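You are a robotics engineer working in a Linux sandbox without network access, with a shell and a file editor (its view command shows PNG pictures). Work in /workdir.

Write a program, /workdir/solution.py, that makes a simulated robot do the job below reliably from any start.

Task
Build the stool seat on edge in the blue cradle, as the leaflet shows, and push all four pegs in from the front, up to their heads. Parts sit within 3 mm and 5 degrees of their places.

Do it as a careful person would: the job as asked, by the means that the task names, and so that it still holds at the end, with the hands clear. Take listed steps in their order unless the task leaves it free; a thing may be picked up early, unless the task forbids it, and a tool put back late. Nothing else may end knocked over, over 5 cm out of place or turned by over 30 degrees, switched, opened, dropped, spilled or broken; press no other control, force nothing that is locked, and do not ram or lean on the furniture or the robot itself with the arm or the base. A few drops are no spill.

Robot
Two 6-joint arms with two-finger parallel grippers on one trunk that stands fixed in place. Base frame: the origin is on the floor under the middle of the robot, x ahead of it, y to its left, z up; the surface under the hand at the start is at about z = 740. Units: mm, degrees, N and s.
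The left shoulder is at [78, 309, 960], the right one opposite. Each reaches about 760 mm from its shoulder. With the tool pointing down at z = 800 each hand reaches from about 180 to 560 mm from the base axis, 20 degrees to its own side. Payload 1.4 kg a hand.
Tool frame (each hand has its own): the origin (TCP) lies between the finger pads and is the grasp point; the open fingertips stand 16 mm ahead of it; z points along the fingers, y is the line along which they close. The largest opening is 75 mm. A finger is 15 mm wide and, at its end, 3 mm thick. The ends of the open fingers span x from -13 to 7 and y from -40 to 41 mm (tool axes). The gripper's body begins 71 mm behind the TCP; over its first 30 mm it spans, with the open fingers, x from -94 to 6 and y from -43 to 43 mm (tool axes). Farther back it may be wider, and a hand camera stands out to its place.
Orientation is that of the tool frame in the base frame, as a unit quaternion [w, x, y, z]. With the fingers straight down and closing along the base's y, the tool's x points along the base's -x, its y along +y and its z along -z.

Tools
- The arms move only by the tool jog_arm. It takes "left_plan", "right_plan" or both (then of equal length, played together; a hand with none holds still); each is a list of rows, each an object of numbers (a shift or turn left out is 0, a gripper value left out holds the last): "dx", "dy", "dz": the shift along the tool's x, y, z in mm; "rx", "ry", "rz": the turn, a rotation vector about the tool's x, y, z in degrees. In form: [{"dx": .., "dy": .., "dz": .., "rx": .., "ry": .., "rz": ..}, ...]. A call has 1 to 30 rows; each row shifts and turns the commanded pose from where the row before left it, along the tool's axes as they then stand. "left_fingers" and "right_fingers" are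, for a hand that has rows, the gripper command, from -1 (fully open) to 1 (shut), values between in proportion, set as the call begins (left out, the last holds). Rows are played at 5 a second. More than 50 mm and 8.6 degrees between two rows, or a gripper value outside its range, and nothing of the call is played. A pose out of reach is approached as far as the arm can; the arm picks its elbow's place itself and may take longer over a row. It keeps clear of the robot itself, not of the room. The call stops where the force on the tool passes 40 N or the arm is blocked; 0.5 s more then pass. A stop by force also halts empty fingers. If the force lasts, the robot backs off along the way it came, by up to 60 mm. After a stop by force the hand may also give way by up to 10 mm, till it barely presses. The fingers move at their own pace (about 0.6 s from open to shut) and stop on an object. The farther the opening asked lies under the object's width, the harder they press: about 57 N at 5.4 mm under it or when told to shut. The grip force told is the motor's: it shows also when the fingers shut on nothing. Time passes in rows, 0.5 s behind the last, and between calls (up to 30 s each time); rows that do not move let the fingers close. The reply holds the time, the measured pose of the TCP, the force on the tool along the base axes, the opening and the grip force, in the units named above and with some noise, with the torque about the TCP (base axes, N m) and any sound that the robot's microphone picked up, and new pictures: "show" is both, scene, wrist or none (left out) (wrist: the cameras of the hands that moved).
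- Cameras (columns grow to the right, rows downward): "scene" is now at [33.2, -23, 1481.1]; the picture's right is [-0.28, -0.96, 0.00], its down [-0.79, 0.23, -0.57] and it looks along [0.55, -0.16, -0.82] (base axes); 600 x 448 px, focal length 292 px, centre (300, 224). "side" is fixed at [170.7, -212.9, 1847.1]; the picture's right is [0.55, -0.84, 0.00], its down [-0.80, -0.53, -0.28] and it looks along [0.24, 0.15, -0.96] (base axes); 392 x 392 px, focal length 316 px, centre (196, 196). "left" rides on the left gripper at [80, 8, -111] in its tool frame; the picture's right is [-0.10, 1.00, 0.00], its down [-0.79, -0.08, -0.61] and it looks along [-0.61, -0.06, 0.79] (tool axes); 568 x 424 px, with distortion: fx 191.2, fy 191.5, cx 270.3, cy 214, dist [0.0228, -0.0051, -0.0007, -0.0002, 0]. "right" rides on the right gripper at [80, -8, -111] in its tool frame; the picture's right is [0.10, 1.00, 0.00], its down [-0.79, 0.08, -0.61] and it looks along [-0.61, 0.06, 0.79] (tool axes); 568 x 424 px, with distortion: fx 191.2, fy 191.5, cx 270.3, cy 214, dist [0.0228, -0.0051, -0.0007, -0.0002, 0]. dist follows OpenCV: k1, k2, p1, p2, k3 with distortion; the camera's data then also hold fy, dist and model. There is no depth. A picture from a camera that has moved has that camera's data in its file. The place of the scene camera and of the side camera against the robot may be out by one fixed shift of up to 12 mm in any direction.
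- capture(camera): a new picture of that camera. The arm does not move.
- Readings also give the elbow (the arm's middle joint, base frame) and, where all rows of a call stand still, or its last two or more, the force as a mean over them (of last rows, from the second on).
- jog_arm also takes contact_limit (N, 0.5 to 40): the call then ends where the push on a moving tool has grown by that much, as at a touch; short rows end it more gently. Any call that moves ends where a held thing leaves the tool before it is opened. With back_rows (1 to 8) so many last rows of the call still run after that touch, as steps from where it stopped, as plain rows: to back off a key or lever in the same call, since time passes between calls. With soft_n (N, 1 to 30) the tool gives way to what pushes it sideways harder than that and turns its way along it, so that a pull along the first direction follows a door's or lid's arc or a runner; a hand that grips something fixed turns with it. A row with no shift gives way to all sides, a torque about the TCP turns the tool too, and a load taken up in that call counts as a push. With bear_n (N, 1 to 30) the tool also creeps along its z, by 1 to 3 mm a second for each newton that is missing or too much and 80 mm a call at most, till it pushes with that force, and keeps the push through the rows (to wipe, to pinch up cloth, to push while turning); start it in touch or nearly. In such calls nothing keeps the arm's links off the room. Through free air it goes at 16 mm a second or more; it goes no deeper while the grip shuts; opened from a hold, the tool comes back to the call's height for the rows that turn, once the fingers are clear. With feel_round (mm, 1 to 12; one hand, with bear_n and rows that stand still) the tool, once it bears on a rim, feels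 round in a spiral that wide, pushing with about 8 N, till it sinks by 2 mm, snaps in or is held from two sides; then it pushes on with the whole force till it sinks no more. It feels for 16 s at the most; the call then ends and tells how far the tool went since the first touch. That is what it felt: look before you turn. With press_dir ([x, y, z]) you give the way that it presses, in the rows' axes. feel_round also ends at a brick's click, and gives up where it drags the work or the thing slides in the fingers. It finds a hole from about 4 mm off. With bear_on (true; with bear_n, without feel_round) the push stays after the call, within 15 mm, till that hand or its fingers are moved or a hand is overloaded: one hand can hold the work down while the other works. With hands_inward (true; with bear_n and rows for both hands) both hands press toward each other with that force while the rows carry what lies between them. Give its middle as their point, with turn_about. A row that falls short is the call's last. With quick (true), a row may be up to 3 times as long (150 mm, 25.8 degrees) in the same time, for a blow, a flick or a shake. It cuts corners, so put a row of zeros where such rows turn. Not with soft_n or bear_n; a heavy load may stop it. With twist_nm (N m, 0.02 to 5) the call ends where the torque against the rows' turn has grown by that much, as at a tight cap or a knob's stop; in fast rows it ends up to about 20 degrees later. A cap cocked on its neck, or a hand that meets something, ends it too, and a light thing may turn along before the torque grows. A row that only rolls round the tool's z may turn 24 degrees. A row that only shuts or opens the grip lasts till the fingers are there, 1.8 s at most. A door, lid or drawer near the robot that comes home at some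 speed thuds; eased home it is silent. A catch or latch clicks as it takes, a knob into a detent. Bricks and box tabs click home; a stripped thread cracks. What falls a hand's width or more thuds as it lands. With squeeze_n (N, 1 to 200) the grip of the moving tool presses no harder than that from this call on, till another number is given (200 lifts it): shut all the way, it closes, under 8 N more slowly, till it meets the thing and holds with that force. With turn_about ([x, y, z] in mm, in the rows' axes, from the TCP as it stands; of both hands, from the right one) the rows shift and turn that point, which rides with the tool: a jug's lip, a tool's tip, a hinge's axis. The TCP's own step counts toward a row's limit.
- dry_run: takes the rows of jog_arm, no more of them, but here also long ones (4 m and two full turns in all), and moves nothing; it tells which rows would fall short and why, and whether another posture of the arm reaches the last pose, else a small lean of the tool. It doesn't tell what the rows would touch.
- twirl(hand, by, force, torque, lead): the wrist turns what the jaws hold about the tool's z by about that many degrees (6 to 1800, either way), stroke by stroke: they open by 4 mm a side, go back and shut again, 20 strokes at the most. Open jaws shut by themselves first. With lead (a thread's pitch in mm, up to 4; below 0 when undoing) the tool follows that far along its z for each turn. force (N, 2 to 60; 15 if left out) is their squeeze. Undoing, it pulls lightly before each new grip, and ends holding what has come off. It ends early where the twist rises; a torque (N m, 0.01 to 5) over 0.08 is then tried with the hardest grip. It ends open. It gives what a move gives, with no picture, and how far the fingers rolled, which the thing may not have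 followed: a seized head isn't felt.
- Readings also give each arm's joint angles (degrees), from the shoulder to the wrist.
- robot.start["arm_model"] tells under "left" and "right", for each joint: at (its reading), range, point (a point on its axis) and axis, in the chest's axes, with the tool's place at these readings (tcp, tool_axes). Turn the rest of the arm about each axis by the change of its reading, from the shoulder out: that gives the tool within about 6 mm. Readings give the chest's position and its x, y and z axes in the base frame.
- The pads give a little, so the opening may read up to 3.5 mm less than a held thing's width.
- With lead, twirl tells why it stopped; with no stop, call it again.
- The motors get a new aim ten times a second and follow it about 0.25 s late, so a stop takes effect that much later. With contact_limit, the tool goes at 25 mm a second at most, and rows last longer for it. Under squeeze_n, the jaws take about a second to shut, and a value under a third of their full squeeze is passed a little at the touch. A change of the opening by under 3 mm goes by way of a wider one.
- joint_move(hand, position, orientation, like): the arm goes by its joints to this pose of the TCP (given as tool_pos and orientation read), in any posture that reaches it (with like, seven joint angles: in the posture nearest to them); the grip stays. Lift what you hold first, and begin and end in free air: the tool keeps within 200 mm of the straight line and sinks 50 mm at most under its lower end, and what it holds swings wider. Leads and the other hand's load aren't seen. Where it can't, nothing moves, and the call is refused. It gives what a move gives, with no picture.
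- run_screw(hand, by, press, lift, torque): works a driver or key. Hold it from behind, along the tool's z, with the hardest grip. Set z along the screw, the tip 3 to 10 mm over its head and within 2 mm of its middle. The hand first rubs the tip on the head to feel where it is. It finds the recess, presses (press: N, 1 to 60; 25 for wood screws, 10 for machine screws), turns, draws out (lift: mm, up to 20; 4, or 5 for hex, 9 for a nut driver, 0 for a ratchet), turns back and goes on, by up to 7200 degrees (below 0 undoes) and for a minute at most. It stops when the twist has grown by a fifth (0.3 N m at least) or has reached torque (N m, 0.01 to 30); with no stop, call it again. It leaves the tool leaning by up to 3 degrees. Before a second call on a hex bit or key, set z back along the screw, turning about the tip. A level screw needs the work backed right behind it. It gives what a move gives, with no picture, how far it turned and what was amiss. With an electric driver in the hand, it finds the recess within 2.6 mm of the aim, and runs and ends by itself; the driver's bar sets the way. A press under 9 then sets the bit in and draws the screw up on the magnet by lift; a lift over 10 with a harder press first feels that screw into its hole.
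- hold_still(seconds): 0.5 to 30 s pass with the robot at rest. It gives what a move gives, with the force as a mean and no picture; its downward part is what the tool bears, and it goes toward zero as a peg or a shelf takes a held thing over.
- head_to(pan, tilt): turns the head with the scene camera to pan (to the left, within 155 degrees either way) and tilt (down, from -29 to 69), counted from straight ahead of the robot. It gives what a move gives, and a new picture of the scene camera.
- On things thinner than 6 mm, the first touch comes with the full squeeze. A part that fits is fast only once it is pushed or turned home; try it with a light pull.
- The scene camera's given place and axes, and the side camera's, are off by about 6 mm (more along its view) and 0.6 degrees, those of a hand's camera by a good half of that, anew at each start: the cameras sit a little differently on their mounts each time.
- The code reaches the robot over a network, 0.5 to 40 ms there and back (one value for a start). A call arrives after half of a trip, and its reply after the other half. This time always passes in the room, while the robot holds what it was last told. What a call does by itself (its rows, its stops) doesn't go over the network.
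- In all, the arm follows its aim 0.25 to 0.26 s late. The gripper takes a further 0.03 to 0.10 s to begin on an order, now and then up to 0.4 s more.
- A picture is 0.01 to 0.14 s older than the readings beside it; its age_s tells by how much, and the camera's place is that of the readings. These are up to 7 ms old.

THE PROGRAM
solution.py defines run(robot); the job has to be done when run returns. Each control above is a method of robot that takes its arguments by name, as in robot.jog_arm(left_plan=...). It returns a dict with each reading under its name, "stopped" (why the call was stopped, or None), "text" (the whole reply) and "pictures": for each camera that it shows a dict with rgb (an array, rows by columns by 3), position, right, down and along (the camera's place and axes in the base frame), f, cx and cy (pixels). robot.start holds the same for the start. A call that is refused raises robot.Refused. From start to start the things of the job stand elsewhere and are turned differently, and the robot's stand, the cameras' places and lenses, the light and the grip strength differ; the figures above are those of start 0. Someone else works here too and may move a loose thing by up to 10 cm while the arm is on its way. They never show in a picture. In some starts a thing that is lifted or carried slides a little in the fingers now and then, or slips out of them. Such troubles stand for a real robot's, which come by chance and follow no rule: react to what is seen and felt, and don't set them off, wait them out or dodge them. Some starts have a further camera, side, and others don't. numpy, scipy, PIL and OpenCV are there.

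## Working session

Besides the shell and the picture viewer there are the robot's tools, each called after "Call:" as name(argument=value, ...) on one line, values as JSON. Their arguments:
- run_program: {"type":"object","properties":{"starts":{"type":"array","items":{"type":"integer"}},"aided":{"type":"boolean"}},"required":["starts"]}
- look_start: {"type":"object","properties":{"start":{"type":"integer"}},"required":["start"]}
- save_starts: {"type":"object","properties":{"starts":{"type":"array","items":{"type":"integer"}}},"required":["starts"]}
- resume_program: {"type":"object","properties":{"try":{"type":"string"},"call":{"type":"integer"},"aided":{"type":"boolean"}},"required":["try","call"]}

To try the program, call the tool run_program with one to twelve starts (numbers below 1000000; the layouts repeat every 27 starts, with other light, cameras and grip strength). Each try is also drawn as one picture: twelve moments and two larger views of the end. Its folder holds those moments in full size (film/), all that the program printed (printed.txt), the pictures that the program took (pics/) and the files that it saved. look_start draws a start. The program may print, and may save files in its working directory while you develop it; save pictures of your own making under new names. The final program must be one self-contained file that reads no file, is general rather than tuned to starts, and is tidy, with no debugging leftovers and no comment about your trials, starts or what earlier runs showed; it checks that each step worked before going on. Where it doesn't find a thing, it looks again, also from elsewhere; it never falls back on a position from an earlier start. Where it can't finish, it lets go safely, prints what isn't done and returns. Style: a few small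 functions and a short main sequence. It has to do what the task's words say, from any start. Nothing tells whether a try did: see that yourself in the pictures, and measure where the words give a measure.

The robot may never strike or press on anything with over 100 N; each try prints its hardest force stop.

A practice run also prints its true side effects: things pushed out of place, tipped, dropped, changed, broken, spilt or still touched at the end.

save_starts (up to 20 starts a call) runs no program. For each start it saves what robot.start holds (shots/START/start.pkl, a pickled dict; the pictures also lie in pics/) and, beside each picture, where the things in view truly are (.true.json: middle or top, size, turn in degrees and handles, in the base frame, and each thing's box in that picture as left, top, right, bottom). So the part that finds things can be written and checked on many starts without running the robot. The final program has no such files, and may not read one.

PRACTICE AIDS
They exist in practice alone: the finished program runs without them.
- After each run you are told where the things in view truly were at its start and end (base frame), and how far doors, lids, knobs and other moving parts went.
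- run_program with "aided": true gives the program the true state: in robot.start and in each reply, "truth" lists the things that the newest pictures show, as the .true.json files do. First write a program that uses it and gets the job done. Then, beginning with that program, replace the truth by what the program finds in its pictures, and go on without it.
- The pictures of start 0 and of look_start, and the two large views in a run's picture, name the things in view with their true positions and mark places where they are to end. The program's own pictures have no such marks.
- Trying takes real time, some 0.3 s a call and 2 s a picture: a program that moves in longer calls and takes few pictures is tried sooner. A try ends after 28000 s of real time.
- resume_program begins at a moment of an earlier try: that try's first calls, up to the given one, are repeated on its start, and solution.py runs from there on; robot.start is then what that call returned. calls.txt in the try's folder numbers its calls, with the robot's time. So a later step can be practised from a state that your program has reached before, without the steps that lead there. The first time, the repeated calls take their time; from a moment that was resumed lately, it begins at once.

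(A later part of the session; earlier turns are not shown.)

```bash
cd /workdir; cat src/d_arm.py src/e_bench.py
```

```text
# ---------------------------------------------------------------- the arms

OPEN, EMPTY = 75, 6  # the widest opening, and one that is narrower than any part
DRAG = np.array([.45, 1.8, 1., 1.5, 1.05, .9])  # how far each joint trails its aim, to begin with
SPRINGS = np.array([40, 40, 40, 5, 5, 5])  # the joints' stiffness in N m per radian
RUN_UP = .8  # a joint stops repeatably only after this much travel in one direction

# An arm's errors: per joint an offset, a backlash, a sag and a passing error; a shift of its base;
# a twist of its tool.
OFFSET, BACKLASH, SAG, PASSING, BASE, TOOL = (slice(a, b) for a, b in
                                              ((0, 6), (6, 12), (12, 18), (18, 24), (24, 27), (27, 33)))
ERROR_SIZES = np.r_[[1.5, 2, 2, 2.5, 2, 3], [.25] * 6, [.7] * 6, [.1, .12, .12, .25, .25, .25], [8] * 3, [1] * 3, [.4] * 3]


def finger_points():
    points = []
    for z in (16, 11, 5, -2, -10, -20, -31, -43, -55, -68):
        x0, x1, thick = (np.interp(-z, -FINGER_SECTIONS[:, 0], column) for column in FINGER_SECTIONS.T[1:])
        points += [(x, y, z) for x in np.linspace(x0, x1, int((x1 - x0) / 11) + 2) for y in (0, thick)]
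    return np.array(points)


# The hand as balls (x, y, z, radius): palm, motor and the camera's rod.
FINGER_POINTS = finger_points()
HAND_BALLS = np.array([(x, y, -86, 18) for x in (-80, -56, -32, -8) for y in (-30, -10, 10, 30)]
                      + [(-44, 0, -120, 35), (-44, 0, -155, 38), (10, 0, -130, 14), (35, 0, -130, 14),
                         (60, 0, -125, 14)])


def hand_bodies(T, width):
    return [(PALM, T), *((finger, T @ shift(y=s * width / 2)) for s, finger in zip(SIDES, FINGERS))]


def with_radius(points, radius):
    return np.c_[points, np.full(len(points), radius)]


def eased(path):
    """The path without its first point, and slowing down at its end."""
    path = list(path)
    for k in range(2):
        if np.abs(path[-1] - path[-2]).max() > .6:
            path.insert(-1, .3 * path[-2] + .7 * path[-1])
    return path[1:]


class Arm:
    """One arm. Joint angles q and poses are true ones, as far as its errors have been learned."""

    def __init__(self, robot, name):
        self.robot, self.name = robot, name
        start, model = robot.start, robot.start['arm_model'][name]
        chest = pose(start['chest position'], Rotation.from_matrix(np.transpose(start['chest axes'])).as_matrix())
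        self.used = np.diff(model['range'])[:, 0] > 0
        self.zero, self.limits, pivots, axes = (np.array(model[key])[self.used] for key in ('at', 'range', 'point', 'axis'))
        self.pivots, self.axes = apply(chest, pivots), axes @ chest[:3, :3].T / norm(axes, axis=1)[:, None]
        self.screws = np.zeros((6, 4, 4))
        self.screws[:, :3, :3] = np.cross(np.eye(3), self.axes[:, None])
        self.screws[:, :3, 3] = np.cross(self.pivots, self.axes)
        self.rest = chest @ pose(model['tcp'], Rotation.from_matrix(np.transpose(model['tool_axes'])).as_matrix())
        self.errors, self.cov = np.zeros(len(ERROR_SIZES)), np.diag(ERROR_SIZES ** 2)
        self.side, self.bias, self.drag = np.zeros(6), np.zeros(6), DRAG.copy()
        self.read(start)
        self.aim = self.reading.copy()
        self.mount = inv(self.chain(self.reading)[0]) @ View(start['pictures'][name]).T
        self.held, self.grip, self.grip_cov = None, EYE, None  # the part in the hand, and its pose in the tool's axes
        self.way_out = None  # the shift that takes the hand clear of what it works on

    def chain(self, q):
        """The tool's pose, the joints' pivots, and the tool's twist (own axes) per degree of each joint."""
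        angles = np.radians(q - self.zero)[:, None, None]
        turns = EYE + np.sin(angles) * self.screws + (1 - np.cos(angles)) * (self.screws @ self.screws)
        links = np.array(list(itertools.accumulate(turns, np.matmul)))
        T = links[-1] @ self.rest
        pivots = (links[:, :3, :3] @ self.pivots[..., None])[..., 0] + links[:, :3, 3]
        axes = (links[:, :3, :3] @ self.axes[..., None])[..., 0] @ T[:3, :3]
        return T, pivots, np.hstack([np.radians(np.cross(axes, (T[:3, 3] - pivots) @ T[:3, :3])), axes]).T

    def invert(self, goal, q):
        """The joint angles nearest to q for that pose of the bare chain, and by how much they miss it."""
        scale = np.array([1, 1, 1, 3, 3, 3])
        for _ in range(25):
            T, _, J = self.chain(q)
            step = inv(T) @ goal
            miss = np.r_[step[:3, 3], np.degrees(cv2.Rodrigues(step[:3, :3])[0][:, 0])] * scale
            J = J * scale[:, None]
            change = solve(J.T @ J + .01 * np.eye(6), J.T @ miss)
            before, q = q, np.clip(q + change / max(1, np.abs(change).max() / 25), *self.limits.T)
            if np.abs(q - before).max() < 1e-3:
                break
        return q, norm(miss)

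    def read(self, reply):
        w, *xyz = reply[self.name + '_orientation']
        T = pose(reply[self.name + '_tool_pos'], Rotation.from_quat([*xyz, w]).as_matrix())
        self.reading = self.invert(T, np.array(reply[self.name + '_joint angles'])[self.used])[0]
        self.width = reply[self.name + '_width']

    def error_terms(self, q):
        """The matrix that turns the error parameters into errors of the joint angles."""
        T, _, J = self.chain(q)
        load = T[2, :3] @ (J[:3] + np.radians(np.cross(J[3:].T, [-40, 0, -90])).T) / 5
        return np.hstack([np.eye(6), np.diag(self.side), np.diag(load), np.eye(6), np.zeros((6, 9))])

    @property
    def q(self):
        return self.reading + self.error_terms(self.reading) @ self.errors

    def place(self, q):
        return shift(*self.errors[BASE]) @ self.chain(q)[0] @ twist(self.errors[TOOL])

    @property
    def T(self):
        return self.place(self.q)

    def reach(self, T, near=None):
        """The joint angles for a pose of the tool, or None where it is out of reach."""
        goal = shift(*-self.errors[BASE]) @ T @ inv(twist(self.errors[TOOL]))
        if near is None:
            wrist, rest = (apply(P, (-44, 0, -170)) - self.pivots[0] for P in (goal, self.rest))
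            swing = np.degrees(np.arctan2(wrist[1], wrist[0]) - np.arctan2(rest[1], rest[0]))
            near = np.r_[self.zero[0] + swing * self.axes[0, 2], 20, 80, 20, 90, 0]
        q, miss = self.invert(goal, near)
        return q if miss < .3 and self.leeway(q) > 0 else None

    def leeway(self, q):
        """How far the joints are from the ends of their useful ranges."""
        reading = q - self.errors[OFFSET]
        return min((reading - self.limits[:, 0]).min(), (self.limits[:, 1] - reading).min()) - 2.5

    def sensitivity(self):
        """The tool's twist per unit of each error parameter."""
        T, _, J = self.chain(self.q)
        H = J @ self.error_terms(self.reading)
        H[:3, BASE], H[:, TOOL] = T[:3, :3].T, np.eye(6)
        return H

    def doubt(self):
        H = self.sensitivity()
        return H @ self.cov @ H.T

    def calibrate(self, fit):
        """Takes in a fit of fixed things that was made in the tool's frame with self.doubt()."""
        doubt = self.doubt()
        gain = self.cov @ self.sensitivity().T @ inv(doubt)
        self.errors += gain @ untwist(inv(twist(fit.twist)))
        self.cov -= gain @ (doubt - fit.cov) @ gain.T

    def forget(self, share):
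        """Lets the passing errors fade by that share."""
        keep = np.ones(len(self.errors))
        keep[PASSING] = 1 - share
        self.errors *= keep
        self.cov = self.cov * keep * keep[:, None] + np.diag((1 - keep ** 2) * ERROR_SIZES ** 2)

    def hand_balls(self, width, T, fine=False):
        """The hand at pose T as balls (x, y, z, radius)."""
        points = np.vstack([(FINGER_POINTS + (0, width / 2, 0)) * (1, s, 1) for s in SIDES])
        fingers = with_radius(points, 0) if fine else with_radius(points[::5], 6)
        balls = np.vstack([fingers, HAND_BALLS, [*self.mount[:3, 3] + (3, 0, -6), 20]])
        return np.c_[apply(T, balls[:, :3]), balls[:, 3]]

    def balls(self, q, width=None, load=True, fine=False):
        """The arm from the elbow on, its hand and its load as balls."""
        T, pivots = self.place(q), self.chain(q)[1] + self.errors[BASE]
        balls = [self.hand_balls(self.width if width is None else width, T, fine),
                 with_radius(np.vstack([np.linspace(pivots[2], pivots[3], 6), pivots[4]]), 48)]
        if load and self.held:
            balls.append(with_radius(apply(T @ self.grip, self.held.shape.points[::5 if fine else 20]), 0))
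        return np.vstack(balls)

    def play(self, aims, **options):
        """Sends the motors through these joint aims."""
        path = [self.aim]
        for aim in np.clip(aims, *(self.limits + (.5, -.5)).T):
            step = untwist(inv(self.chain(path[-1])[0]) @ self.chain(aim)[0])
            path += list(np.linspace(path[-1], aim, int(max(norm(step[:3]) / 45, norm(step[3:]) / 7.5)) + 2)[1:])
        for first in range(0, len(path) - 1, 30):
            piece = path[first:first + 31]
            steps = [untwist(inv(self.chain(a)[0]) @ self.chain(b)[0]) for a, b in zip(piece, piece[1:])]
            rows = [dict(zip(('dx', 'dy', 'dz', 'rx', 'ry', 'rz'), step.tolist())) for step in steps]
            reply = self.robot.jog_arm(**{self.name + '_plan': rows}, **options)
            self.read(reply)
            self.aim = piece[-1]
            short = any('out of reach' in key for key in reply) and (np.abs(self.aim - self.reading) > DRAG + 3).any()
            if reply['stopped'] or any('out of reach' in key for key in reply): log(reply['text'], self.aim, self.reading)  #dbg
            if reply['stopped'] or short:
                self.aim, self.bias, self.side = self.reading.copy(), np.zeros(6), np.zeros(6)
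                raise Setback(f"the {self.name} arm stopped: {reply['stopped'] or 'out of reach'}")
        if self.held and self.width < EMPTY:
            raise Setback(f'the {self.name} hand has lost its part')

    def follow(self, path, free=True):
        """Moves through true joint angles, leading each joint by its drag. In free air that is learned."""
        aims, last, run = [], self.q, np.zeros(6)
        path = eased([last, *path])
        for q in path:
            side = np.where(np.abs(q - last) > .05, np.sign(q - last), self.side)
            run = np.where(side == self.side, run, 0) + np.abs(q - last)
            self.side, last = side, q
            aims.append(q - self.error_terms(q) @ self.errors + self.bias + side * self.drag)
        travel = np.abs(path[-1] - self.q).max()
        self.play(aims + aims[-1:])
        jlog(self, path, run, free)  #dbg
        if free:
            surprise = (self.aim - self.reading - self.bias - self.side * self.drag) * (run > .6)
            self.drag = np.clip(self.drag + .2 * surprise.clip(-1, 1) * self.side, .6 * DRAG, 1.4 * DRAG)
            if travel > 8:  # nothing was touched, so the motors' aim is not quite where it was thought to be
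                self.aim, self.bias = self.aim - self.bias - .6 * surprise, np.zeros(6)
            else:
                self.bias = np.clip(self.bias + .4 * surprise, -.5 * DRAG, .5 * DRAG)
        self.forget(min(1, (.15 if free else .6) + travel / 20))

    def line(self, goal, step=12):
        """The joint path that takes the tool straight to the goal."""
        start, path = self.T, [self.q]
        change = untwist(inv(start) @ goal)
        count = int(max(norm(change[:3]) / step, norm(change[3:]) / 4)) + 1
        for k in range(count):
            path.append(self.reach(start @ twist(change * (k + 1) / count), path[-1]))
            if path[-1] is None:
                raise Setback(f'the {self.name} hand does not reach far enough')
        return path[1:]

    def leave(self):
        """Takes the hand clear of what it works on, as far as it reaches."""
        offset, self.way_out = self.way_out, None
        for share in (1, .7, .4) if offset is not None else ():
            goal = shift(*share * offset) @ self.T
            if self.reach(goal, self.q) is not None:
                return self.follow(self.line(goal, 6), free=False)

    def settle(self, goal, way, back=8):
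        """Stops exactly at the goal, each joint arriving as it would go on along the way."""
        start = self.line(shift(*-back * way) @ goal)
        end = self.reach(goal, start[-1])
        if end is None:
            raise Setback(f'the {self.name} hand does not reach far enough')
        step = end - start[-1]
        side = np.where((np.abs(step) > .1) | (self.side == 0), np.copysign(1, step), self.side)
        run_up = np.linspace(end - side * np.maximum(np.abs(step), RUN_UP), end, 5)
        self.follow([*start[:-1], run_up[0], run_up[0], *run_up])

    def advance(self, goal):
        """Goes on to a goal close by, perhaps in contact, without turning a joint back by a mere trifle."""
        path = self.line(goal, 2.5)
        step = path[-1] - self.q
        self.follow(np.where((step * self.side < 0) & (np.abs(step) < .3), self.q, path), free=False)

    def shove(self, force, point):
        """Presses briefly with a force at a point, leading each joint as far as its spring needs for that."""
        J, force = self.chain(self.q)[2], force @ self.T[:3, :3]
        torques = force @ np.degrees(J[:3]) + np.cross(apply(inv(self.T), point), force) @ J[3:]
        lead = np.degrees(torques / 1000 / SPRINGS)
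        self.play([self.aim + share * lead for share in (.3, .6, 1, 1, .6, .3, 0, 0)])
        self.forget(.8)

    def fingers(self, width):
        self.play([self.aim] * 4, **{self.name + '_fingers': float(np.clip(1 - 2 * width / OPEN, -1, 1))})


# ---------------------------------------------------------------- the stool

class Joint:
    """Where a part goes in the cradle, what it goes into and which way, and its leading points.

    The stages tell how far the part has yet to go when these points enter, when it is caught by
    the joint, when the hand may let go of it, and when it counts as home.
    """

    def __init__(self, name, shape, place, hosts, axis, tips, stages):
        self.name, self.shape, self.T, self.hosts = name, shape, shift(*place), hosts
        self.axis, self.tips = np.array(axis, float), np.array(tips, float)
        self.depth, self.caught, self.enough, self.home = stages


RAIL_TIPS = [(0, -PITCH - 15, -15), (0, PITCH + 15, -15)]
SLAT_TIPS = [(0, -15, -109), (0, 15, -109)]
BOTTOM = Joint('bottom rail', RAIL, (0, 0, 48.5), [], -UP, RAIL_TIPS, (27, 12, 2, 2))
SLATS = [Joint(f'{name} slat', SLAT, (0, y, 143.5), [BOTTOM], -UP, SLAT_TIPS, (29, 27.8, 14, 3))
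         for name, y in (('left', PITCH), ('middle', 0), ('right', -PITCH))]
TOP = Joint('top rail', RAIL, (0, 0, 238.5), SLATS, -UP, RAIL_TIPS, (29, 27.8, 14, 2))
PEGS = [Joint(f'{name} peg of the {hosts[0].name}', PEG, hosts[0].T[:3, 3] + (-11.3, y, 0), hosts, (1, 0, 0),
              [(22.5, 0, 0)], (23.2, 13, 8, 1.5))
        for hosts in ([TOP, *SLATS], [BOTTOM]) for name, y in (('left', PITCH), ('right', -PITCH))]
JOINTS = [BOTTOM, *SLATS, TOP, *PEGS]


# ---------------------------------------------------------------- what stands on the bench

BOARD = 9  # the parts boards' height over the table


class Part:
    """A thing with its pose T in the world, and the covariance of that pose along the world's axes."""

    def __init__(self, shape, T, cov=None):
        self.shape, self.T, self.cov = shape, T, cov


class Bench:
    """The robot and all that is known of its workplace."""

    def __init__(self, robot):
        self.robot = robot
        self.arms = [Arm(robot, name) for name in ('left', 'right')]
        self.cradle, self.loose, self.sockets = None, [], []
        self.built = {}  # for each joint that holds its part: how far that still has to go in
        self.surveyed, self.setbacks = False, 0
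        self.sway = EYE  # how the work has moved in the cradle

    def other(self, arm):
        return self.arms[arm is self.arms[0]]

    def seat(self, joint):
        return self.sway @ self.cradle.T @ joint.T

    def way(self, joint):
        return self.seat(joint)[:3, :3] @ joint.axis

    def offset(self, joint, T):
        """How far a part at T still has to go in, and how far its leading points are off to the side."""
        off = apply(inv(self.seat(joint)) @ T, joint.tips) - joint.tips
        togo = -off @ joint.axis
        return togo.max(), np.abs(off + togo[:, None] * joint.axis).max()

    def bodies(self, things):
        return [(thing.shape, self.seat(thing) if thing in JOINTS else thing.T) for thing in things]

    def standing(self, *but):
        """The bodies of all things that stand on the bench."""
        return self.bodies(thing for thing in [self.cradle, *self.built, *self.loose, *self.sockets] if thing not in but)

    def loads(self):
        return [(arm.held.shape, arm.T @ arm.grip) for arm in self.arms if arm.held]

    def needs(self, shape):
        return any(joint.shape is shape and joint not in self.built for joint in JOINTS)

    def missing(self, shape):
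        """How many parts of a shape are not accounted for."""
        known = [*self.built, *self.loose, *(arm.held for arm in self.arms if arm.held)]
        return sum(joint.shape is shape for joint in JOINTS) - sum(thing.shape is shape for thing in known)

    def hands(self):
        return [body for arm in self.arms for body in hand_bodies(arm.T, arm.width)]

    def fit(self, view, things, frame, cov):
        """Fits some of the things, moved as one, to a view; from many starts if they may be far off."""
        starts = [0, *RNG.normal(size=(min(80, int(np.trace(cov[:3, :3]) / 15)), 6))] if self.cradle in things else [0]
        bodies, others = self.bodies(things), self.standing(*things) + self.loads()
        fit = max((Fit(view, bodies, frame, cov, others, start=start) for start in starts), key=lambda fit: fit.quality)
        note(view, 'fixed' if self.cradle in things else 'near', fit, [(s, fit.move @ T) for s, T in self.bodies(things)], self.standing(*things) + self.loads())  #dbg
        return fit

    def view(self, arm, steady=True):
        """A new picture from a hand's camera. The arm is calibrated on the cradle, and on the work if that is steady."""
        reply = self.robot.jog_arm(**{arm.name + '_plan': [{}]}, show='wrist')
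        arm.read(reply)
        view = View(reply['pictures'][arm.name])
        view.arm = arm  #dbg
        view.T, view.blockers = arm.T @ arm.mount, self.hands()
        fit = self.fit(view, [self.cradle, *(self.built if steady else ())], arm.T, arm.doubt())
        if fit.weight > 40 and fit.quality > (.5 if arm.errors.any() else .73):
            arm.calibrate(fit)
        view.T, view.blockers = arm.T @ arm.mount, self.hands()
        return view

    def refit(self, view, part):
        """Updates a part's pose from a view, if it shows there about where it is expected."""
        others = self.standing(part) + self.loads()
        fit = PartFit(view, part.shape, part.T, shift(*part.T[:3, 3]), part.cov + spread(1, .4), others)
        note(view, 'part', fit, [(part.shape, fit.raw)], others)  #dbg
        if fit.found:
            part.T, part.cov = fit.T, fit.cov
        return fit.found


class Room:
    """The obstacles for one arm at one moment."""

    def __init__(self, bench, arm, more=(), floor=BOARD, but=(), alone=False, slack=0):
        self.arm, self.cradle = arm, bench.cradle.T
        blocks = [(T, bounds) for shape, T in [*bench.standing(*but), *more] for bounds in shape.bounds]
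        blocks += [(self.cradle, [(-2000, -2000, -500), (2000, 2000, floor)]),  # the table
                   (self.cradle, [(175, -230, 0), (900, 230, 290)]),  # the leaflet
                   (self.cradle, [(340, -2000, 0), (900, 2000, 2000)]),  # the wall
                   (EYE, [(-200, -400, 840), (140, 400, 930)]), (EYE, [(-200, -90, 840), (70, 90, 1600)])]  # the trunk
        self.frames = np.array([inv(T @ shift(*np.mean(bounds, 0))) for T, bounds in blocks])
        self.halves = np.array([np.ptp(bounds, axis=0) / 2 - slack for _, bounds in blocks])
        other = bench.other(arm)
        self.balls = None if alone else other.balls(other.q, load=other.held not in but)

    def gap(self, balls):
        """The least distance of the balls from the things."""
        local = np.abs(self.frames[:, :3, :3] @ balls[:, :3].T + self.frames[:, :3, 3:]) - self.halves[..., None]
        return (norm(local.clip(0), axis=1) + local.max(1).clip(None, 0) - balls[:, 3]).min()

    def clearance(self, q, width=None, load=True):
        gap = self.gap(self.arm.balls(q, width, load, fine=True))
        if self.balls is None:
            return gap
        balls = self.arm.balls(q, width, load)
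        apart = norm(balls[:, None, :3] - self.balls[:, :3], axis=2) - balls[:, 3:] - self.balls[:, 3]
        return min(gap, apart.min() - 10)

    def steps(self, a, b, length):
        ends = [self.arm.place(q)[:3, 3] for q in (a, (a + b) / 2, b)]
        count = int(max(norm(np.diff(ends, axis=0), axis=1).sum() / length, np.abs(b - a).max() * 6 / length)) + 1
        return np.linspace(a, b, count + 1)[1:]

    def route(self, goal):
        """A free joint path to the goal, with a wide margin if there is room for that."""
        for margin in (25, 8):
            corners = self.detour(self.arm.q, goal, margin)
            if corners:
                return np.vstack([self.steps(a, b, 35) for a, b in zip(corners, corners[1:])])
        raise Setback(f'no free way for the {self.arm.name} hand')

    def detour(self, start, goal, margin):
        """The corners of a joint path that is tighter than the margin only near its ends, or None."""
        ends = [(self.arm.place(q)[:3, 3], self.clearance(q) - 2) for q in (start, goal)]

        def free(a, b):
            for q in RNG.permutation(self.steps(a, b, 18)):
                here = self.arm.place(q)[:3, 3]
                if self.clearance(q) < min(margin, *(gap + margin / 125 * norm(here - end) for end, gap in ends)):
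                    return False
            return True

        if free(start, goal):
            return [start, goal]
        trees = [[[start]], [[goal]]]
        for attempt in range(600):
            scatter = RNG.normal(size=6) * min(40, 8 + attempt / 4) - (0, 8, 0, 0, 0, 0)
            via = start + (goal - start) * RNG.random() + scatter
            if self.arm.leeway(via) < 0 or self.clearance(via) < margin:
                continue
            legs = [next((path + [via] for path in tree[:1] + sorted(tree[1:], key=lambda p: norm(p[-1] - via))[:2]
                          if free(path[-1], via)), None) for tree in trees]
            if all(legs):
                return legs[0] + legs[1][-2::-1]
            for tree, leg in zip(trees, legs):
                tree += [leg] if leg else []
        return None


def travel(bench, arm, goal):
    """Takes the tool to a pose, round all obstacles."""
    q = arm.reach(goal)
    if q is None:
        raise Setback(f'the {arm.name} hand does not reach far enough')
    arm.follow(Room(bench, arm).route(q))
```

```bash
cd /workdir; cat src/f_finding.py src/g_grasps.py
```

```text
# ---------------------------------------------------------------- finding things

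TABLE = 740
# Each kind of part: what is seen of it at rest, and its pose over the surface.
RESTS = [(SLAT, STORED_SLAT, shift(z=110)), (SLAT, SLAT, shift(z=7) @ turn(y=90)),
         (RAIL, RAIL, shift(z=15)), (RAIL, RAIL, shift(z=12) @ turn(y=90)), (PEG, PEG, shift(z=7))]
# The tint of each thing, and how much that varies with the light.
TINTS = {CRADLE: ((-.1, -.16, -.55), (.16, .16, .6)), RAIL: ((.12, .31, -.22), (.18, .2, .45)),
         SLAT: ((.15, .25, -.38), (.13, .16, .45)), PEG: ((.42, .52, -.55), (.18, .2, .55))}
TINTS[STORED_SLAT] = TINTS[SLAT]


def resemblance(view, shape, pixels, along, weights, inner):
    """How well outlines, lengthwise and crosswise alike, and the tint within them match the picture."""
    way = np.exp(2j * np.angle(along))
    share = .5 + .5 * np.cos(np.angle(way) - np.angle((weights * way).sum(-1, keepdims=True)))
    match = view.frames(pixels) * (view.at(view.grain, pixels) * way.conj()).real
    lengthwise, crosswise = ((w * match).sum(-1) / (w.sum(-1) + 1e-9) for w in (weights * share, weights * (1 - share)))
    tint, width = TINTS[shape]
    off = (((view.at(view.tint, inner) - tint) / width) ** 2).sum(-1)
    return np.sqrt(lengthwise.clip(0) * (crosswise + .1).clip(0) * (view.frames(inner) / (1 + off ** 3)).mean(-1))


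def likeness(bench, view, part):
    """How much the view shows the part where it is thought to be; less if other things hide it."""
    others, inner = bench.standing(part) + bench.loads(), apply(part.T, part.shape.core)
    _, pixels, normals, weights = outline(view, [(part.shape, part.T)], others)
    inner = inner[~hidden(view.T[:3, 3], inner, others + view.blockers)]
    if not len(inner):
        return 0
    return (len(inner) / len(part.shape.core)) ** .4 * resemblance(view, part.shape, pixels, normals @ (1j, -1), weights, view.project(inner))


def placed(points, places):
    """The points, laid down at each of some places (x, y, z, turn in radians)."""
    flat = points[..., :2] @ (1, 1j) * np.exp(1j * places[:, 3:]) + places[:, :1] + 1j * places[:, 1:2]
    return np.stack([flat.real, flat.imag, points[..., 2] + places[:, 2:3]], -1)


def guess_places(view, points, steps, levels, count=200000):
    """Places that put one of these level edge points on an edge in the picture."""
    eye, pixels = view.T[:3, 3], np.argwhere(np.abs(view.grain) > .4)[:, ::-1]
    along = np.exp(.5j * np.angle(view.at(view.grain, pixels)))
    i, k, z = RNG.integers(len(pixels), size=count), RNG.integers(len(points), size=count), RNG.choice(levels, count)
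    a, b = ((eye[:2] + ray[:, :2] * ((points[k, 2] + z - eye[2]) / ray[:, 2].clip(None, -1e-3))[:, None]) @ (1, 1j)
            for ray in (view.rays(pixels + step)[i] for step in (0, np.c_[along.real, along.imag])))
    yaw = np.angle((b - a) * RNG.choice(SIDES, count) / (steps[k, :2] @ (1, 1j)))
    flat = a - points[k, :2] @ (1, 1j) * np.exp(1j * yaw)
    return np.c_[flat.real, flat.imag, z, yaw]


def candidates(view, shape, rest, levels, possible):
    """The few poses in which a shape at rest looks most like something in the view."""
    points, steps, faces = apply(rest, shape.points), shape.steps @ rest[:3, :3].T, shape.faces @ inv(rest)

    def rate(places, some):
        eye = placed((view.T[:3, 3] - places[:, :3])[:, None], places * (0, 0, 0, -1))[:, 0]
        facing = (np.einsum('nk,sfk->nsf', eye, faces[some, :, :3]) + faces[some, :, 3] > 0).any(2)
        a, b, inner = (view.project(placed(p, places)) for p in (points[some], (points + steps)[some], apply(rest, shape.core)))
        return resemblance(view, shape, a, (b - a) @ (1, 1j), facing * norm(b - a, axis=2), inner)

    upper = (np.abs(steps[:, 2]) < .01) & (faces[..., 2] > .5).any(1)
    places = guess_places(view, points[upper], steps[upper], levels)
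    places = places[possible(places[:, :3])][:40000]
    for samples, jitter in ((60, 4), (150, 2), (300, 0)):
        some = RNG.choice(len(points), samples)
        scores = np.concatenate([rate(places[i:i + 4000], some) for i in range(0, len(places), 4000)] + [[]])
        places = places[np.argsort(-scores)[:(scores > .1).sum()]]
        places = places[np.sort(np.unique(places // (8, 8, 99, .3), axis=0, return_index=True)[1])][:250]
        places = np.vstack([places, *(places + jitter * RNG.normal(size=places.shape) * (1, 1, 0, 1 / shape.size)
                                      for _ in range(9 * (jitter > 0)))])
    apart = [p for i, p in enumerate(places) if (norm(places[:i, :2] - p[:2], axis=1) > 15).all()]
    return [shift(*p[:3]) @ turn(z=np.degrees(p[3])) @ rest for p in apart[:7]]


def resting(shape):
    """The covariance of the pose of a part that has only been glimpsed at rest."""
    return spread(5, 5, 4, *[1.5 if shape is RAIL else .7] * 2, 1.5 + 120 / shape.size)


def sightings(bench, view):
    """Whatever in a view might be a loose part."""
    def on_bench(points):
        x, y, z = apply(inv(bench.cradle.T), points).T
        over_cradle = (np.abs(x) < 70) & (np.abs(y) < 140)
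        return (x > -200) & (x < np.where(np.abs(y) < 230, 170, 240)) & (np.abs(y) < 560) & ((z > BOARD + 5) == over_cradle)

    found = [(view, kind, Part(shape, T, resting(shape))) for kind, shape, rest in RESTS if bench.needs(kind)
             and (kind is not PEG or view.T[2, 3] < TABLE + 550)
             for T in candidates(view, shape, rest, TABLE + np.array([BOARD, BOARD, 20]), on_bench)]
    for _, _, part in found:
        bench.refit(view, part)
    return found


def take_stock(bench, views):
    """Takes the likeliest sightings that don't overlap for the loose parts."""
    bench.sockets = [socket for socket in bench.sockets if all(norm((part.T - socket.T)[:3, 3]) > 25 for part in bench.loose)]
    bench.loose = []
    for view in views:
        view.sightings = view.sightings or sightings(bench, view)
    options = [option for view in views for option in view.sightings]
    while True:
        taken = bench.bodies([bench.cradle, *bench.built, *bench.loose])
        options = [(view, kind, part) for view, kind, part in options if bench.missing(kind) > 0
                   and not any(shape.holds(apply(inv(T) @ part.T, part.shape.core)).any() for shape, T in taken)]
        rated = [(likeness(bench, view, part), view, kind, part) for view, kind, part in options]
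        best = least((-score - .2 * (part.shape is STORED_SLAT), view, kind, part) for score, view, kind, part in rated if score > .33)
        if not best:
            return
        _, view, kind, part = best
        bench.loose.append(Part(kind, part.T, part.cov))
        bench.loose[-1].score = -best[0] - .2 * (part.shape is STORED_SLAT)  #dbg
        bench.refit(view, bench.loose[-1])
        if part.shape is STORED_SLAT:
            bench.sockets.append(Part(SOCKET, part.T))


# ---------------------------------------------------------------- choosing grasps

STANDBY = 20  # how far before its opening a part is first looked at
AWKWARD = 2.5  # a strain that is worth a hand-over


class Grasp:
    """A pose T of the tool in a part's axes, the width it holds and how little it is liked."""

    def __init__(self, T, width, cost):
        self.T, self.width, self.cost = T, width, cost


def leaning(back, up, lean):
    """The tool at a point of the x-z plane, closing along y, its fingers leaning from down toward +x."""
    return shift(-back, 0, up) @ turn(y=180 - lean)


GRASPS = {
    RAIL: [Grasp(side @ leaning(back, 21 - width / 2 - max(lean - 40, 0) / 10 if width > 24 else 5 - max(lean - 40, 0) / 10, lean), width,
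                 abs(lean - 20) / 30 + abs(back - 5) / 30 + (width > 24))
           for side, width in ((turn(z=90), 24), (turn(y=90) @ turn(z=90), 30))
           for lean in (-20, 0, 20, 35, 48, 60, 70) for back in (-55, -20, 0, 20, 55)],
    SLAT: [Grasp(leaning(back, up - 109, lean), 54, abs(lean - 68) / 10 + abs(up - 86) / 20 + abs(back - 4) / 5)
           for lean, up in ((68, 86), (63, 84), (68, 96), (74, 98)) for back in (4, 8, 12.5)],
    PEG: [Grasp(leaning(20.5, up, lean), 14, abs(lean - 45) / 8) for lean, up in ((45, 12), (38, 12.5), (52, 11))]
    + [Grasp(shift(x=-11.5) @ turn(z=heading) @ leaning(lean / 3.5, 12, lean), 14, 4) for heading, lean in ((0, 0), (0, 20), (180, 0), (180, 25), (180, 45))],
}


def way_in(part_T, grasp, shape):
    """The direction in which the open hand comes up to a part."""
    if shape is SLAT and abs(part_T[2, 2]) > .7:
        return (part_T @ grasp.T)[:3, 2]
    return -UP


def strain(room, T, offsets, width):
    """How awkward the tool's pose T is, together with these shifts of it; infinite where it can't be."""
    q, worst = None, 0
    for offset in [np.zeros(3), *offsets]:
        q = room.arm.reach(shift(*offset) @ T, q)
        gap = -1 if q is None else room.clearance(q, width, load=False)
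        if gap < 0:
            return np.inf
        worst = max(worst, max(0, 25 - room.arm.leeway(q)) / 10 + max(0, 45 - q[2]) / 20 + max(0, 3 - gap) / 3)
    return worst


def least(options):
    """The cheapest of some (cost, ...) options, or None if all are impossible."""
    best = min(options, key=lambda option: option[0], default=None)
    return best if best and best[0] < np.inf else None


def stand_off(room, T, way, back, width):
    """A free pose about so far before T along the way; where the wrist is cramped, one that is higher and steeper."""
    poses = [shift(*back * (raised * UP - share * way)) @ T @ turn(y=raised * back / 3)
             for share, raised in ((1, 0), (.7, 0), (.7, .5), (.5, 0), (.5, .5))]
    best = least((strain(room, P, [], width) + number / 2, P) for number, P in enumerate(poses))


def picks(bench, part, arm, grasps):
    """For each grasp that can pick the part up: its strain and the fitting one of the part's like poses."""
    foot = apply(inv(bench.cradle.T) @ part.T, part.shape.points)[:, 2].min()
    room = Room(bench, arm, floor=min(BOARD, foot), alone=True)

    def effort(T, grasp):
        way = way_in(T, grasp, part.shape)
        cost = strain(room, T @ grasp.T, (-12 * way, 45 * UP), gape(grasp))
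        return np.inf if cost < np.inf and stand_off(room, T @ grasp.T, way, 90, gape(grasp)) is None else cost

    found = {grasp: least((effort(T, grasp), T) for T in part.T @ SYMMETRIES[part.shape] if (T @ grasp.T)[2, 2] < -.15)
             for grasp in grasps}
    return {grasp: best for grasp, best in found.items() if best}


def placings(bench, joint, arm, grasps, slack=0):
    """For each grasp that can put a part into the joint: its strain and the part's like pose there."""
    seat = bench.seat(joint)
    room = Room(bench, arm, more=[(joint.shape, seat)], floor=0, alone=True, slack=slack)
    back = -(joint.depth + STANDBY + 3 - slack) * bench.way(joint)
    found = {grasp: least((strain(room, seat @ S @ grasp.T, [back], grasp.width + 6), S)
                          for S in SYMMETRIES[joint.shape] if (seat @ S @ grasp.T)[2, 2] < -.15) for grasp in grasps}
    return {grasp: best for grasp, best in found.items() if best}


def costs(found):
    return {grasp: cost + grasp.cost for grasp, (cost, _) in found.items()}


def gape(grasp):
    return min(OPEN, max(48, grasp.width + 26))


def meeting(bench, shape, giver, gives, takes):
    """The best (cost, giver's grasp, taker's grasp, the part's pose, its like pose) for a hand-over."""
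    options, taker = [], bench.other(giver)
    rooms = [Room(bench, arm, alone=True) for arm in (giver, taker)]
    pairs = [(gives[give] + takes[take], give, take, S) for give in gives for take in takes for S in SYMMETRIES[shape]
             if hands_apart(giver, give.T, gape(give), taker, S @ take.T, gape(take))]
    for cost, give, take, S in sorted(pairs, key=lambda pair: pair[0])[:12]:
        for _ in range(40):
            pointing = turn(z=RNG.uniform(10, 70) * np.sign(-giver.pivots[0, 1])) @ turn(y=RNG.uniform(100, 170))
            T = shift(*RNG.uniform((330, -90, 960), (430, 90, 1100))) @ pointing @ turn(z=RNG.uniform(-120, 120)) @ inv(give.T)
            total = cost + strain(rooms[1], T @ S @ take.T, [-60 * (T @ S @ take.T)[:3, 2]], gape(take))
            if total < np.inf:
                options.append((total + strain(rooms[0], T @ give.T, [-50 * (T @ give.T)[:3, 2]], gape(give)), give, take, T, S))
    return least(options)


def hands_apart(a, A, width_a, b, B, width_b):
    """Whether two hands at these poses keep clear of each other."""
    one, two = a.hand_balls(width_a, A)[:, None], b.hand_balls(width_b, B)
    return (norm(one[..., :3] - two[:, :3], axis=2) - one[..., 3] - two[:, 3]).min() > 12


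def vantage(bench, arm, points, sight, distance, more=()):
    """A tool pose from which the hand's camera has the points in plain view, about along the sight line."""
    spot, room, options = np.mean(points, 0), Room(bench, arm, more), []
    heading = np.degrees(np.arctan2(*(spot - arm.pivots[0])[1::-1]))
    for _ in range(1500):
        R = turn(z=heading + RNG.normal() * 30) @ leaning(0, 0, RNG.uniform(-10, 100)) @ turn(z=RNG.normal() * 25)
        x, y, far = RNG.normal() * .3, RNG.uniform(-.7, -.1), RNG.uniform(1, 2)
        ray = (R @ arm.mount)[:3, :3] @ (x, y, 1) / norm((x, y, 1))
        T = shift(*spot - far * distance * ray - (R @ arm.mount)[:3, 3]) @ R
        options.append((4 * norm(ray - sight / norm(sight)) + 3 * (far - 1) + 1.5 * np.hypot(x, y + .35), T))
    other = bench.other(arm)
    blockers, best = bench.standing() + hand_bodies(other.T, other.width), (np.inf, None)
    for cost, T in sorted(options, key=lambda option: option[0]):
        if cost > best[0]:
            break
        q, camera = arm.reach(T), T @ arm.mount
        if q is not None and room.clearance(q, OPEN) > 20:
            x, y, z = apply(inv(camera), points).T
            lost = (np.abs(x) > 1.25 * z) | (np.abs(y) > z) | hidden(camera[:3, 3], points, blockers + hand_bodies(T, OPEN))
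            best = least([best, (cost + strain(room, T, [], OPEN) + 6 * lost.mean(), T)]) or best
    return best[1]
```

```bash
cd /workdir; cat src/h_steps.py
```

```text
# ---------------------------------------------------------------- looking round

PARKED = np.array([-38, 4, 96, 78, 90, -30])


def park(bench, arm):
    """Folds an arm back beside the bench, where it is in the way of neither the other nor the head's sight."""
    if np.abs(arm.q - PARKED).max() > 12:
        arm.follow(Room(bench, arm).route(PARKED) if bench.cradle else np.linspace(arm.q, PARKED, 12)[1:])


def fit_mount(arm, picture):
    """Corrects the camera's place on the hand by where it sees the fingers."""
    view = View(picture)
    view.T = arm.mount
    fingers = Shape([], [((FINGER_OUTLINE + (0, arm.width / 2, 0)) * (1, s, 1), (1, 0, 0)) for s in SIDES], 1.5)
    fit = Fit(view, [(fingers, EYE)], arm.mount, spread(4, .3), guesses=400)
    if fit.quality > .55:
        arm.mount = inv(fit.move) @ arm.mount


def find_cradle(bench, view):
    """The pose in which a view shows the cradle, its front toward the robot; or None."""
    poses = candidates(view, CRADLE, EYE, [TABLE], lambda points: norm(points[:, :2], axis=1) < 900)[:3]
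    poses = [T @ turn(z=180 * (T[:2, 0] @ T[:2, 3] < 0)) for T in poses] + ([bench.cradle.T] * 2 if bench.cradle else [])
    fits = [(Fit(view, [(CRADLE, T), *((joint.shape, T @ joint.T) for joint in bench.built)], T,
                 spread(6, 6, 8, .5, .5, 1.5)), T) for T in poses]
    log('cradle', [round(fit.quality, 2) for fit, T in fits])  #dbg
    best = least((-fit.quality, fit.move @ T) for fit, T in fits if fit.quality > (.55 if bench.cradle else .62))


def overview(bench):
    """Turns the head till it sees the cradle. Gives that view, set right by the cradle."""
    pan, tilt = bench.robot.start['head pan, tilt']
    for aside, lower in ((0, 0), (-20, 5), (20, -5), (-60, 0), (60, 0)):
        view = View(bench.robot.head_to(pan=pan + aside, tilt=min(tilt + lower, 68))['pictures']['scene'])
        view.blockers = bench.hands()
        seen = find_cradle(bench, view)
        if seen is not None:
            x, y, _, _, _, yaw = untwist(seen)
            T = shift(x, y, TABLE) @ turn(z=yaw)
            if not bench.cradle or norm(untwist(inv(bench.cradle.T) @ T) * (1, 1, 1, 0, 0, 5)) > 30:
                bench.cradle = Part(CRADLE, T)
            view.T = bench.cradle.T @ inv(seen) @ view.T
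            return view
    raise Setback('the cradle is not to be seen')


def study_cradle(bench, arm):
    """Calibrates an arm by looking at the cradle from several sides."""
    for height, lean, heading, roll in ((210, 25, 1, 0), (130, 45, .3, 25), (150, 30, .8, -40), (100, 55, .7, 0)):
        towards = bench.cradle.T[:2, 3] - arm.pivots[0, :2]
        facing = shift(*bench.cradle.T[:3, 3]) @ turn(z=heading * np.degrees(np.arctan2(towards[1], towards[0])))
        T = next((T for back in (50, 90, 20, 130, 170, 210) for T in [facing @ leaning(back, height, lean) @ turn(z=roll)]
                  if strain(Room(bench, arm, floor=60), T, [], OPEN) < 2), None)
        if T is not None:
            travel(bench, arm, T)
            bench.view(arm)
    if not arm.errors.any():
        raise Setback(f'the {arm.name} camera does not find the cradle')


def look_at(bench, arm, points, sight, distance):
    """Takes a hand's camera to where it sees the points, if there is such a place."""
    if arm.width < OPEN - 5:
        arm.fingers(OPEN)
    for _ in range(2):
        T = vantage(bench, arm, points, sight, distance)
        with contextlib.suppress(Setback):
            if T is not None:
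                travel(bench, arm, T)
                return True
    return False


def survey(bench):
    """Finds the loose parts anew: with the head, then with the hands' cameras, from further sides if need be."""
    for arm in bench.arms:
        park(bench, arm)
    views = [overview(bench)]
    take_stock(bench, views)
    for number, (arm, y) in enumerate(zip(bench.arms * 3, (230, -310, 100, -150, 380, -420))):
        if number > (1 if bench.setbacks < 2 else 3) and not any(map(bench.missing, SYMMETRIES)):
            break
        park(bench, bench.other(arm))
        if not arm.errors.any():
            study_cradle(bench, arm)
        points = apply(bench.cradle.T, [(x, y + aside, 25) for x in (-120, 0, 120) for aside in (-100, -30, 30, 100)])
        if look_at(bench, arm, points, bench.cradle.T[:3, :3] @ (.35, RNG.normal() * .15 * (number > 1) + .2 * (y == 230), -1), 320):
            views.append(bench.view(arm))
        if number:
            take_stock(bench, views)
    bench.surveyed = True
    print('survey', len(views), *sorted(f"{'rsp'[[RAIL, SLAT, PEG].index(p.shape)]}{p.score:.2f}" for p in bench.loose))  #dbg


# ---------------------------------------------------------------- picking, handing over, laying down

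def sight(bench, arm, part):
    """Looks at a part that is to be picked."""
    view = bench.view(arm)
    found = bench.refit(view, part)
    log('sight', found, round(likeness(bench, view, part), 2), part.T[:3, 3], np.sqrt(np.diag(part.cov)))  #dbg
    if not found:
        raise Setback('the part is not where it was')


def close_on(bench, arm, part, grasp, way):
    """Brings the open hand round a part, guided by its camera, and shuts it."""
    arm.fingers(gape(grasp))
    part.cov = part.cov + resting(part.shape) * np.diag((1, 1, .1, .3, .3, 1))
    for back in (90, 40):
        T = stand_off(Room(bench, arm), part.T @ grasp.T, way, back, arm.width)
        if T is None:
            raise Setback('the part cannot be reached')
        travel(bench, arm, T)
        sight(bench, arm, part)
    arm.way_out = -55 * way
    for _ in range(3):
        arm.settle(part.T @ grasp.T, way)
        sight(bench, arm, part)
        miss = untwist(inv(part.T @ grasp.T) @ arm.T)
        log('miss', miss.round(1))  #dbg
        if norm(miss[:3] * (1, .6, 1)) < 2.7 and norm(miss[3:]) < 2:
            break
    arm.fingers(0)
    if not -5 < arm.width - grasp.width < 2.5:
        raise Setback(f'the fingers closed to {arm.width:.0f} mm, not on the part')
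    arm.held, arm.grip, arm.grip_cov = part, between_pads(inv(arm.T) @ part.T), spread(1.5, .6, 1.5, 2.5, 1, 1)


def between_pads(grip):
    """A part's pose in the tool's axes once the pads have centred and squared it."""
    normal = grip[:3, np.argmax(np.abs(grip[1, :3]))]
    grip = turn(*np.degrees(np.cross(normal * np.sign(normal[1]), (0, 1, 0)))) @ grip
    return shift(y=-grip[1, 3]) @ grip


def track_load(bench, arm, view, doubt=0):
    """Corrects the pose of the part in a hand by a view; it may have slid in the fingers."""
    down = np.r_[arm.T[2, :3] * (1, 0, 1), 0, 0, 0] * min(12, arm.held.shape.size / 6)
    fit, slid = (PartFit(view, arm.held.shape, arm.T @ arm.grip, arm.T, arm.grip_cov + slip + doubt, bench.standing(), 400)
                 for slip in (spread(.4, .2, .4, .4, .7, .3), spread(3, 1, 3, 1.5, 7, 1.5) + np.outer(down, down)))
    if slid.weight > .7 * fit.weight and slid.quality > fit.quality + .06:
        fit = slid
    note(view, 'held' if fit is not slid else 'SLID', fit, [(arm.held.shape, fit.raw)], bench.standing())  #dbg
    if fit.found:
        arm.grip, arm.grip_cov = twist(fit.twist) @ arm.grip, fit.cov
    return fit.found


def pick(bench, arm, part, grasp, T):
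    """Picks a part up; T is the one of its like poses that the grasp is meant for."""
    park(bench, bench.other(arm))
    part.T = T
    close_on(bench, arm, part, grasp, way_in(T, grasp, part.shape))
    bench.loose.remove(part)
    arm.way_out = 45 * UP
    arm.leave()
    track_load(bench, arm, bench.view(arm))
    log('picked', untwist(arm.grip @ grasp.T).round(1))  #dbg


def let_go(arm, way_out):
    arm.held, arm.way_out = None, way_out
    arm.fingers(arm.width + 11)
    arm.leave()


def hand_over(bench, giver, take, T, like):
    """Holds the part out at T; the other hand takes it, and the first one lets go."""
    part, taker = giver.held, bench.other(giver)
    park(bench, taker)
    travel(bench, giver, T @ inv(giver.grip))
    track_load(bench, giver, bench.view(giver))
    part.T, part.cov, giver.held = giver.T @ giver.grip @ like, spread(3, 1.5), None
    bench.loose.append(part)
    try:
        close_on(bench, taker, part, take, (part.T @ take.T)[:3, 2])
    finally:
        bench.loose.remove(part)
        giver.held, giver.grip = part, inv(giver.T) @ part.T
    taker.way_out = None
    giver.held, giver.way_out = None, -50 * giver.T[:3, 2]
    giver.fingers(giver.width + 30)
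    giver.leave()
    track_load(bench, taker, bench.view(taker))
    log('taken', untwist(taker.grip @ take.T).round(1))  #dbg
    park(bench, giver)


def lay_down(bench, arm, fitting):
    """Lays the held part on the bench, if possible so that it can be picked up in one of the fitting grasps."""
    part, room, options = arm.held, Room(bench, arm, floor=0, alone=True, slack=4), []
    things = Room(bench, arm, floor=-50)
    rests = [rest for _, shape, rest in RESTS if shape is part.shape]
    for attempt in range(4000):
        drop = max(0, attempt / 40 - 50)  # for a grasp that keeps the part from being set right down
        place = shift(*RNG.uniform((-150, -330), (60, 330))) @ turn(z=RNG.uniform(0, 360)) @ rests[RNG.integers(len(rests))]
        x, y, _ = apply(place, part.shape.points).T
        bare = np.abs(y).max() < 135
        T = bench.cradle.T @ shift(z=drop + (1 if bare else BOARD)) @ place
        if x.min() < -175 or things.gap(with_radius(apply(T, part.shape.points[::5]), 0)) < 20:
            continue
        best = least((strain(room, T @ S @ inv(arm.grip), [45 * UP], arm.width + 12), T @ S)
                     for S in SYMMETRIES[part.shape] if (T @ S @ inv(arm.grip))[2, 2] < -.3)
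        if best:
            again = [cost + fitting[hand][grasp] for hand in bench.arms
                     for grasp, (cost, _) in picks(bench, Part(part.shape, T), hand, fitting[hand]).items()]
            options.append((best[0] + drop + 3 * (not bare) + min([20, *again]), best[1]))
        if len(options) > 40:
            break
    if not options:
        raise Setback('there is no room to lay the part down')
    T = least(options)[1]
    log('lay', least(options)[0], untwist(inv(bench.cradle.T) @ T))  #dbg
    park(bench, bench.other(arm))
    travel(bench, arm, shift(z=35) @ T @ inv(arm.grip))
    track_load(bench, arm, bench.view(arm))
    arm.way_out = 45 * UP
    arm.settle(T @ inv(arm.grip), -UP)
    part.T, part.cov = T, resting(part.shape)
    bench.loose.append(part)
    let_go(arm, 55 * UP)


def takings(shape, giver, taker, fitting):
    """The grasps in which to take a part over: those that fit the joint, or else such that it can be handed back."""
    if shape is PEG:
        return {}
    return fitting[taker] or {grasp: grasp.cost + 3 for grasp in GRASPS[shape] if any(
        hands_apart(taker, grasp.T, gape(grasp), giver, S @ last.T, gape(last)) for last in fitting[giver] for S in SYMMETRIES[shape])}


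def best_pick(bench, shape, fitting):
    """The arm, part, grasp and like pose to pick with: straight for the joint, else for a hand-over, else anyhow."""
    found = {(arm, part): picks(bench, part, arm, GRASPS[shape]) for arm in bench.arms for part in bench.loose if part.shape is shape}
    best = least((cost + fitting[arm][grasp], arm, part, grasp) for (arm, part), some in found.items()
                 for grasp, (cost, _) in some.items() if grasp in fitting[arm])
    if not best or best[0] > AWKWARD + 2:
        plans = {(arm, part): meeting(bench, shape, arm, costs(some), takings(shape, arm, bench.other(arm), fitting))
                 for (arm, part), some in found.items()}
        best = least([(plan[0], *key, plan[1]) for key, plan in plans.items() if plan] + [best or (np.inf,)])
    best = best or least((cost, *key, grasp) for key, some in found.items() for grasp, cost in costs(some).items())
    if not best:
        raise Setback('no such part is within reach')
    log('pick', round(best[0], 1), best[1].name, best[2].T[:3, 3], untwist(best[3].T))  #dbg
    return *best[1:], found[best[1:3]][best[3]][1]


def fetch(bench, joint):
    """Gets a part into a hand so that it can be put into the joint. Gives that arm."""
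    shape = joint.shape
    fitting = {arm: costs(placings(bench, joint, arm, GRASPS[shape])) for arm in bench.arms}
    for _ in range(5):
        if not bench.loads():
            if not bench.surveyed:
                survey(bench)
            pick(bench, *best_pick(bench, shape, fitting))
        arm = next(arm for arm in bench.arms if arm.held)
        held = Grasp(inv(arm.grip), arm.width, 0)
        placing = placings(bench, joint, arm, [held], slack=4)
        effort, like = placing.get(held, (np.inf, None))
        plan = effort > AWKWARD and meeting(bench, shape, arm, {held: 0}, takings(shape, arm, bench.other(arm), fitting))
        log('effort', round(effort, 1), plan and round(plan[0], 1))  #dbg
        if placing and not (plan and plan[0] < effort + 1):
            arm.grip = arm.grip @ inv(like)
            return arm
        if plan:
            hand_over(bench, arm, *plan[2:])
        else:
            lay_down(bench, arm, fitting)
    raise Setback('the part could not be got into a fitting grasp')
```

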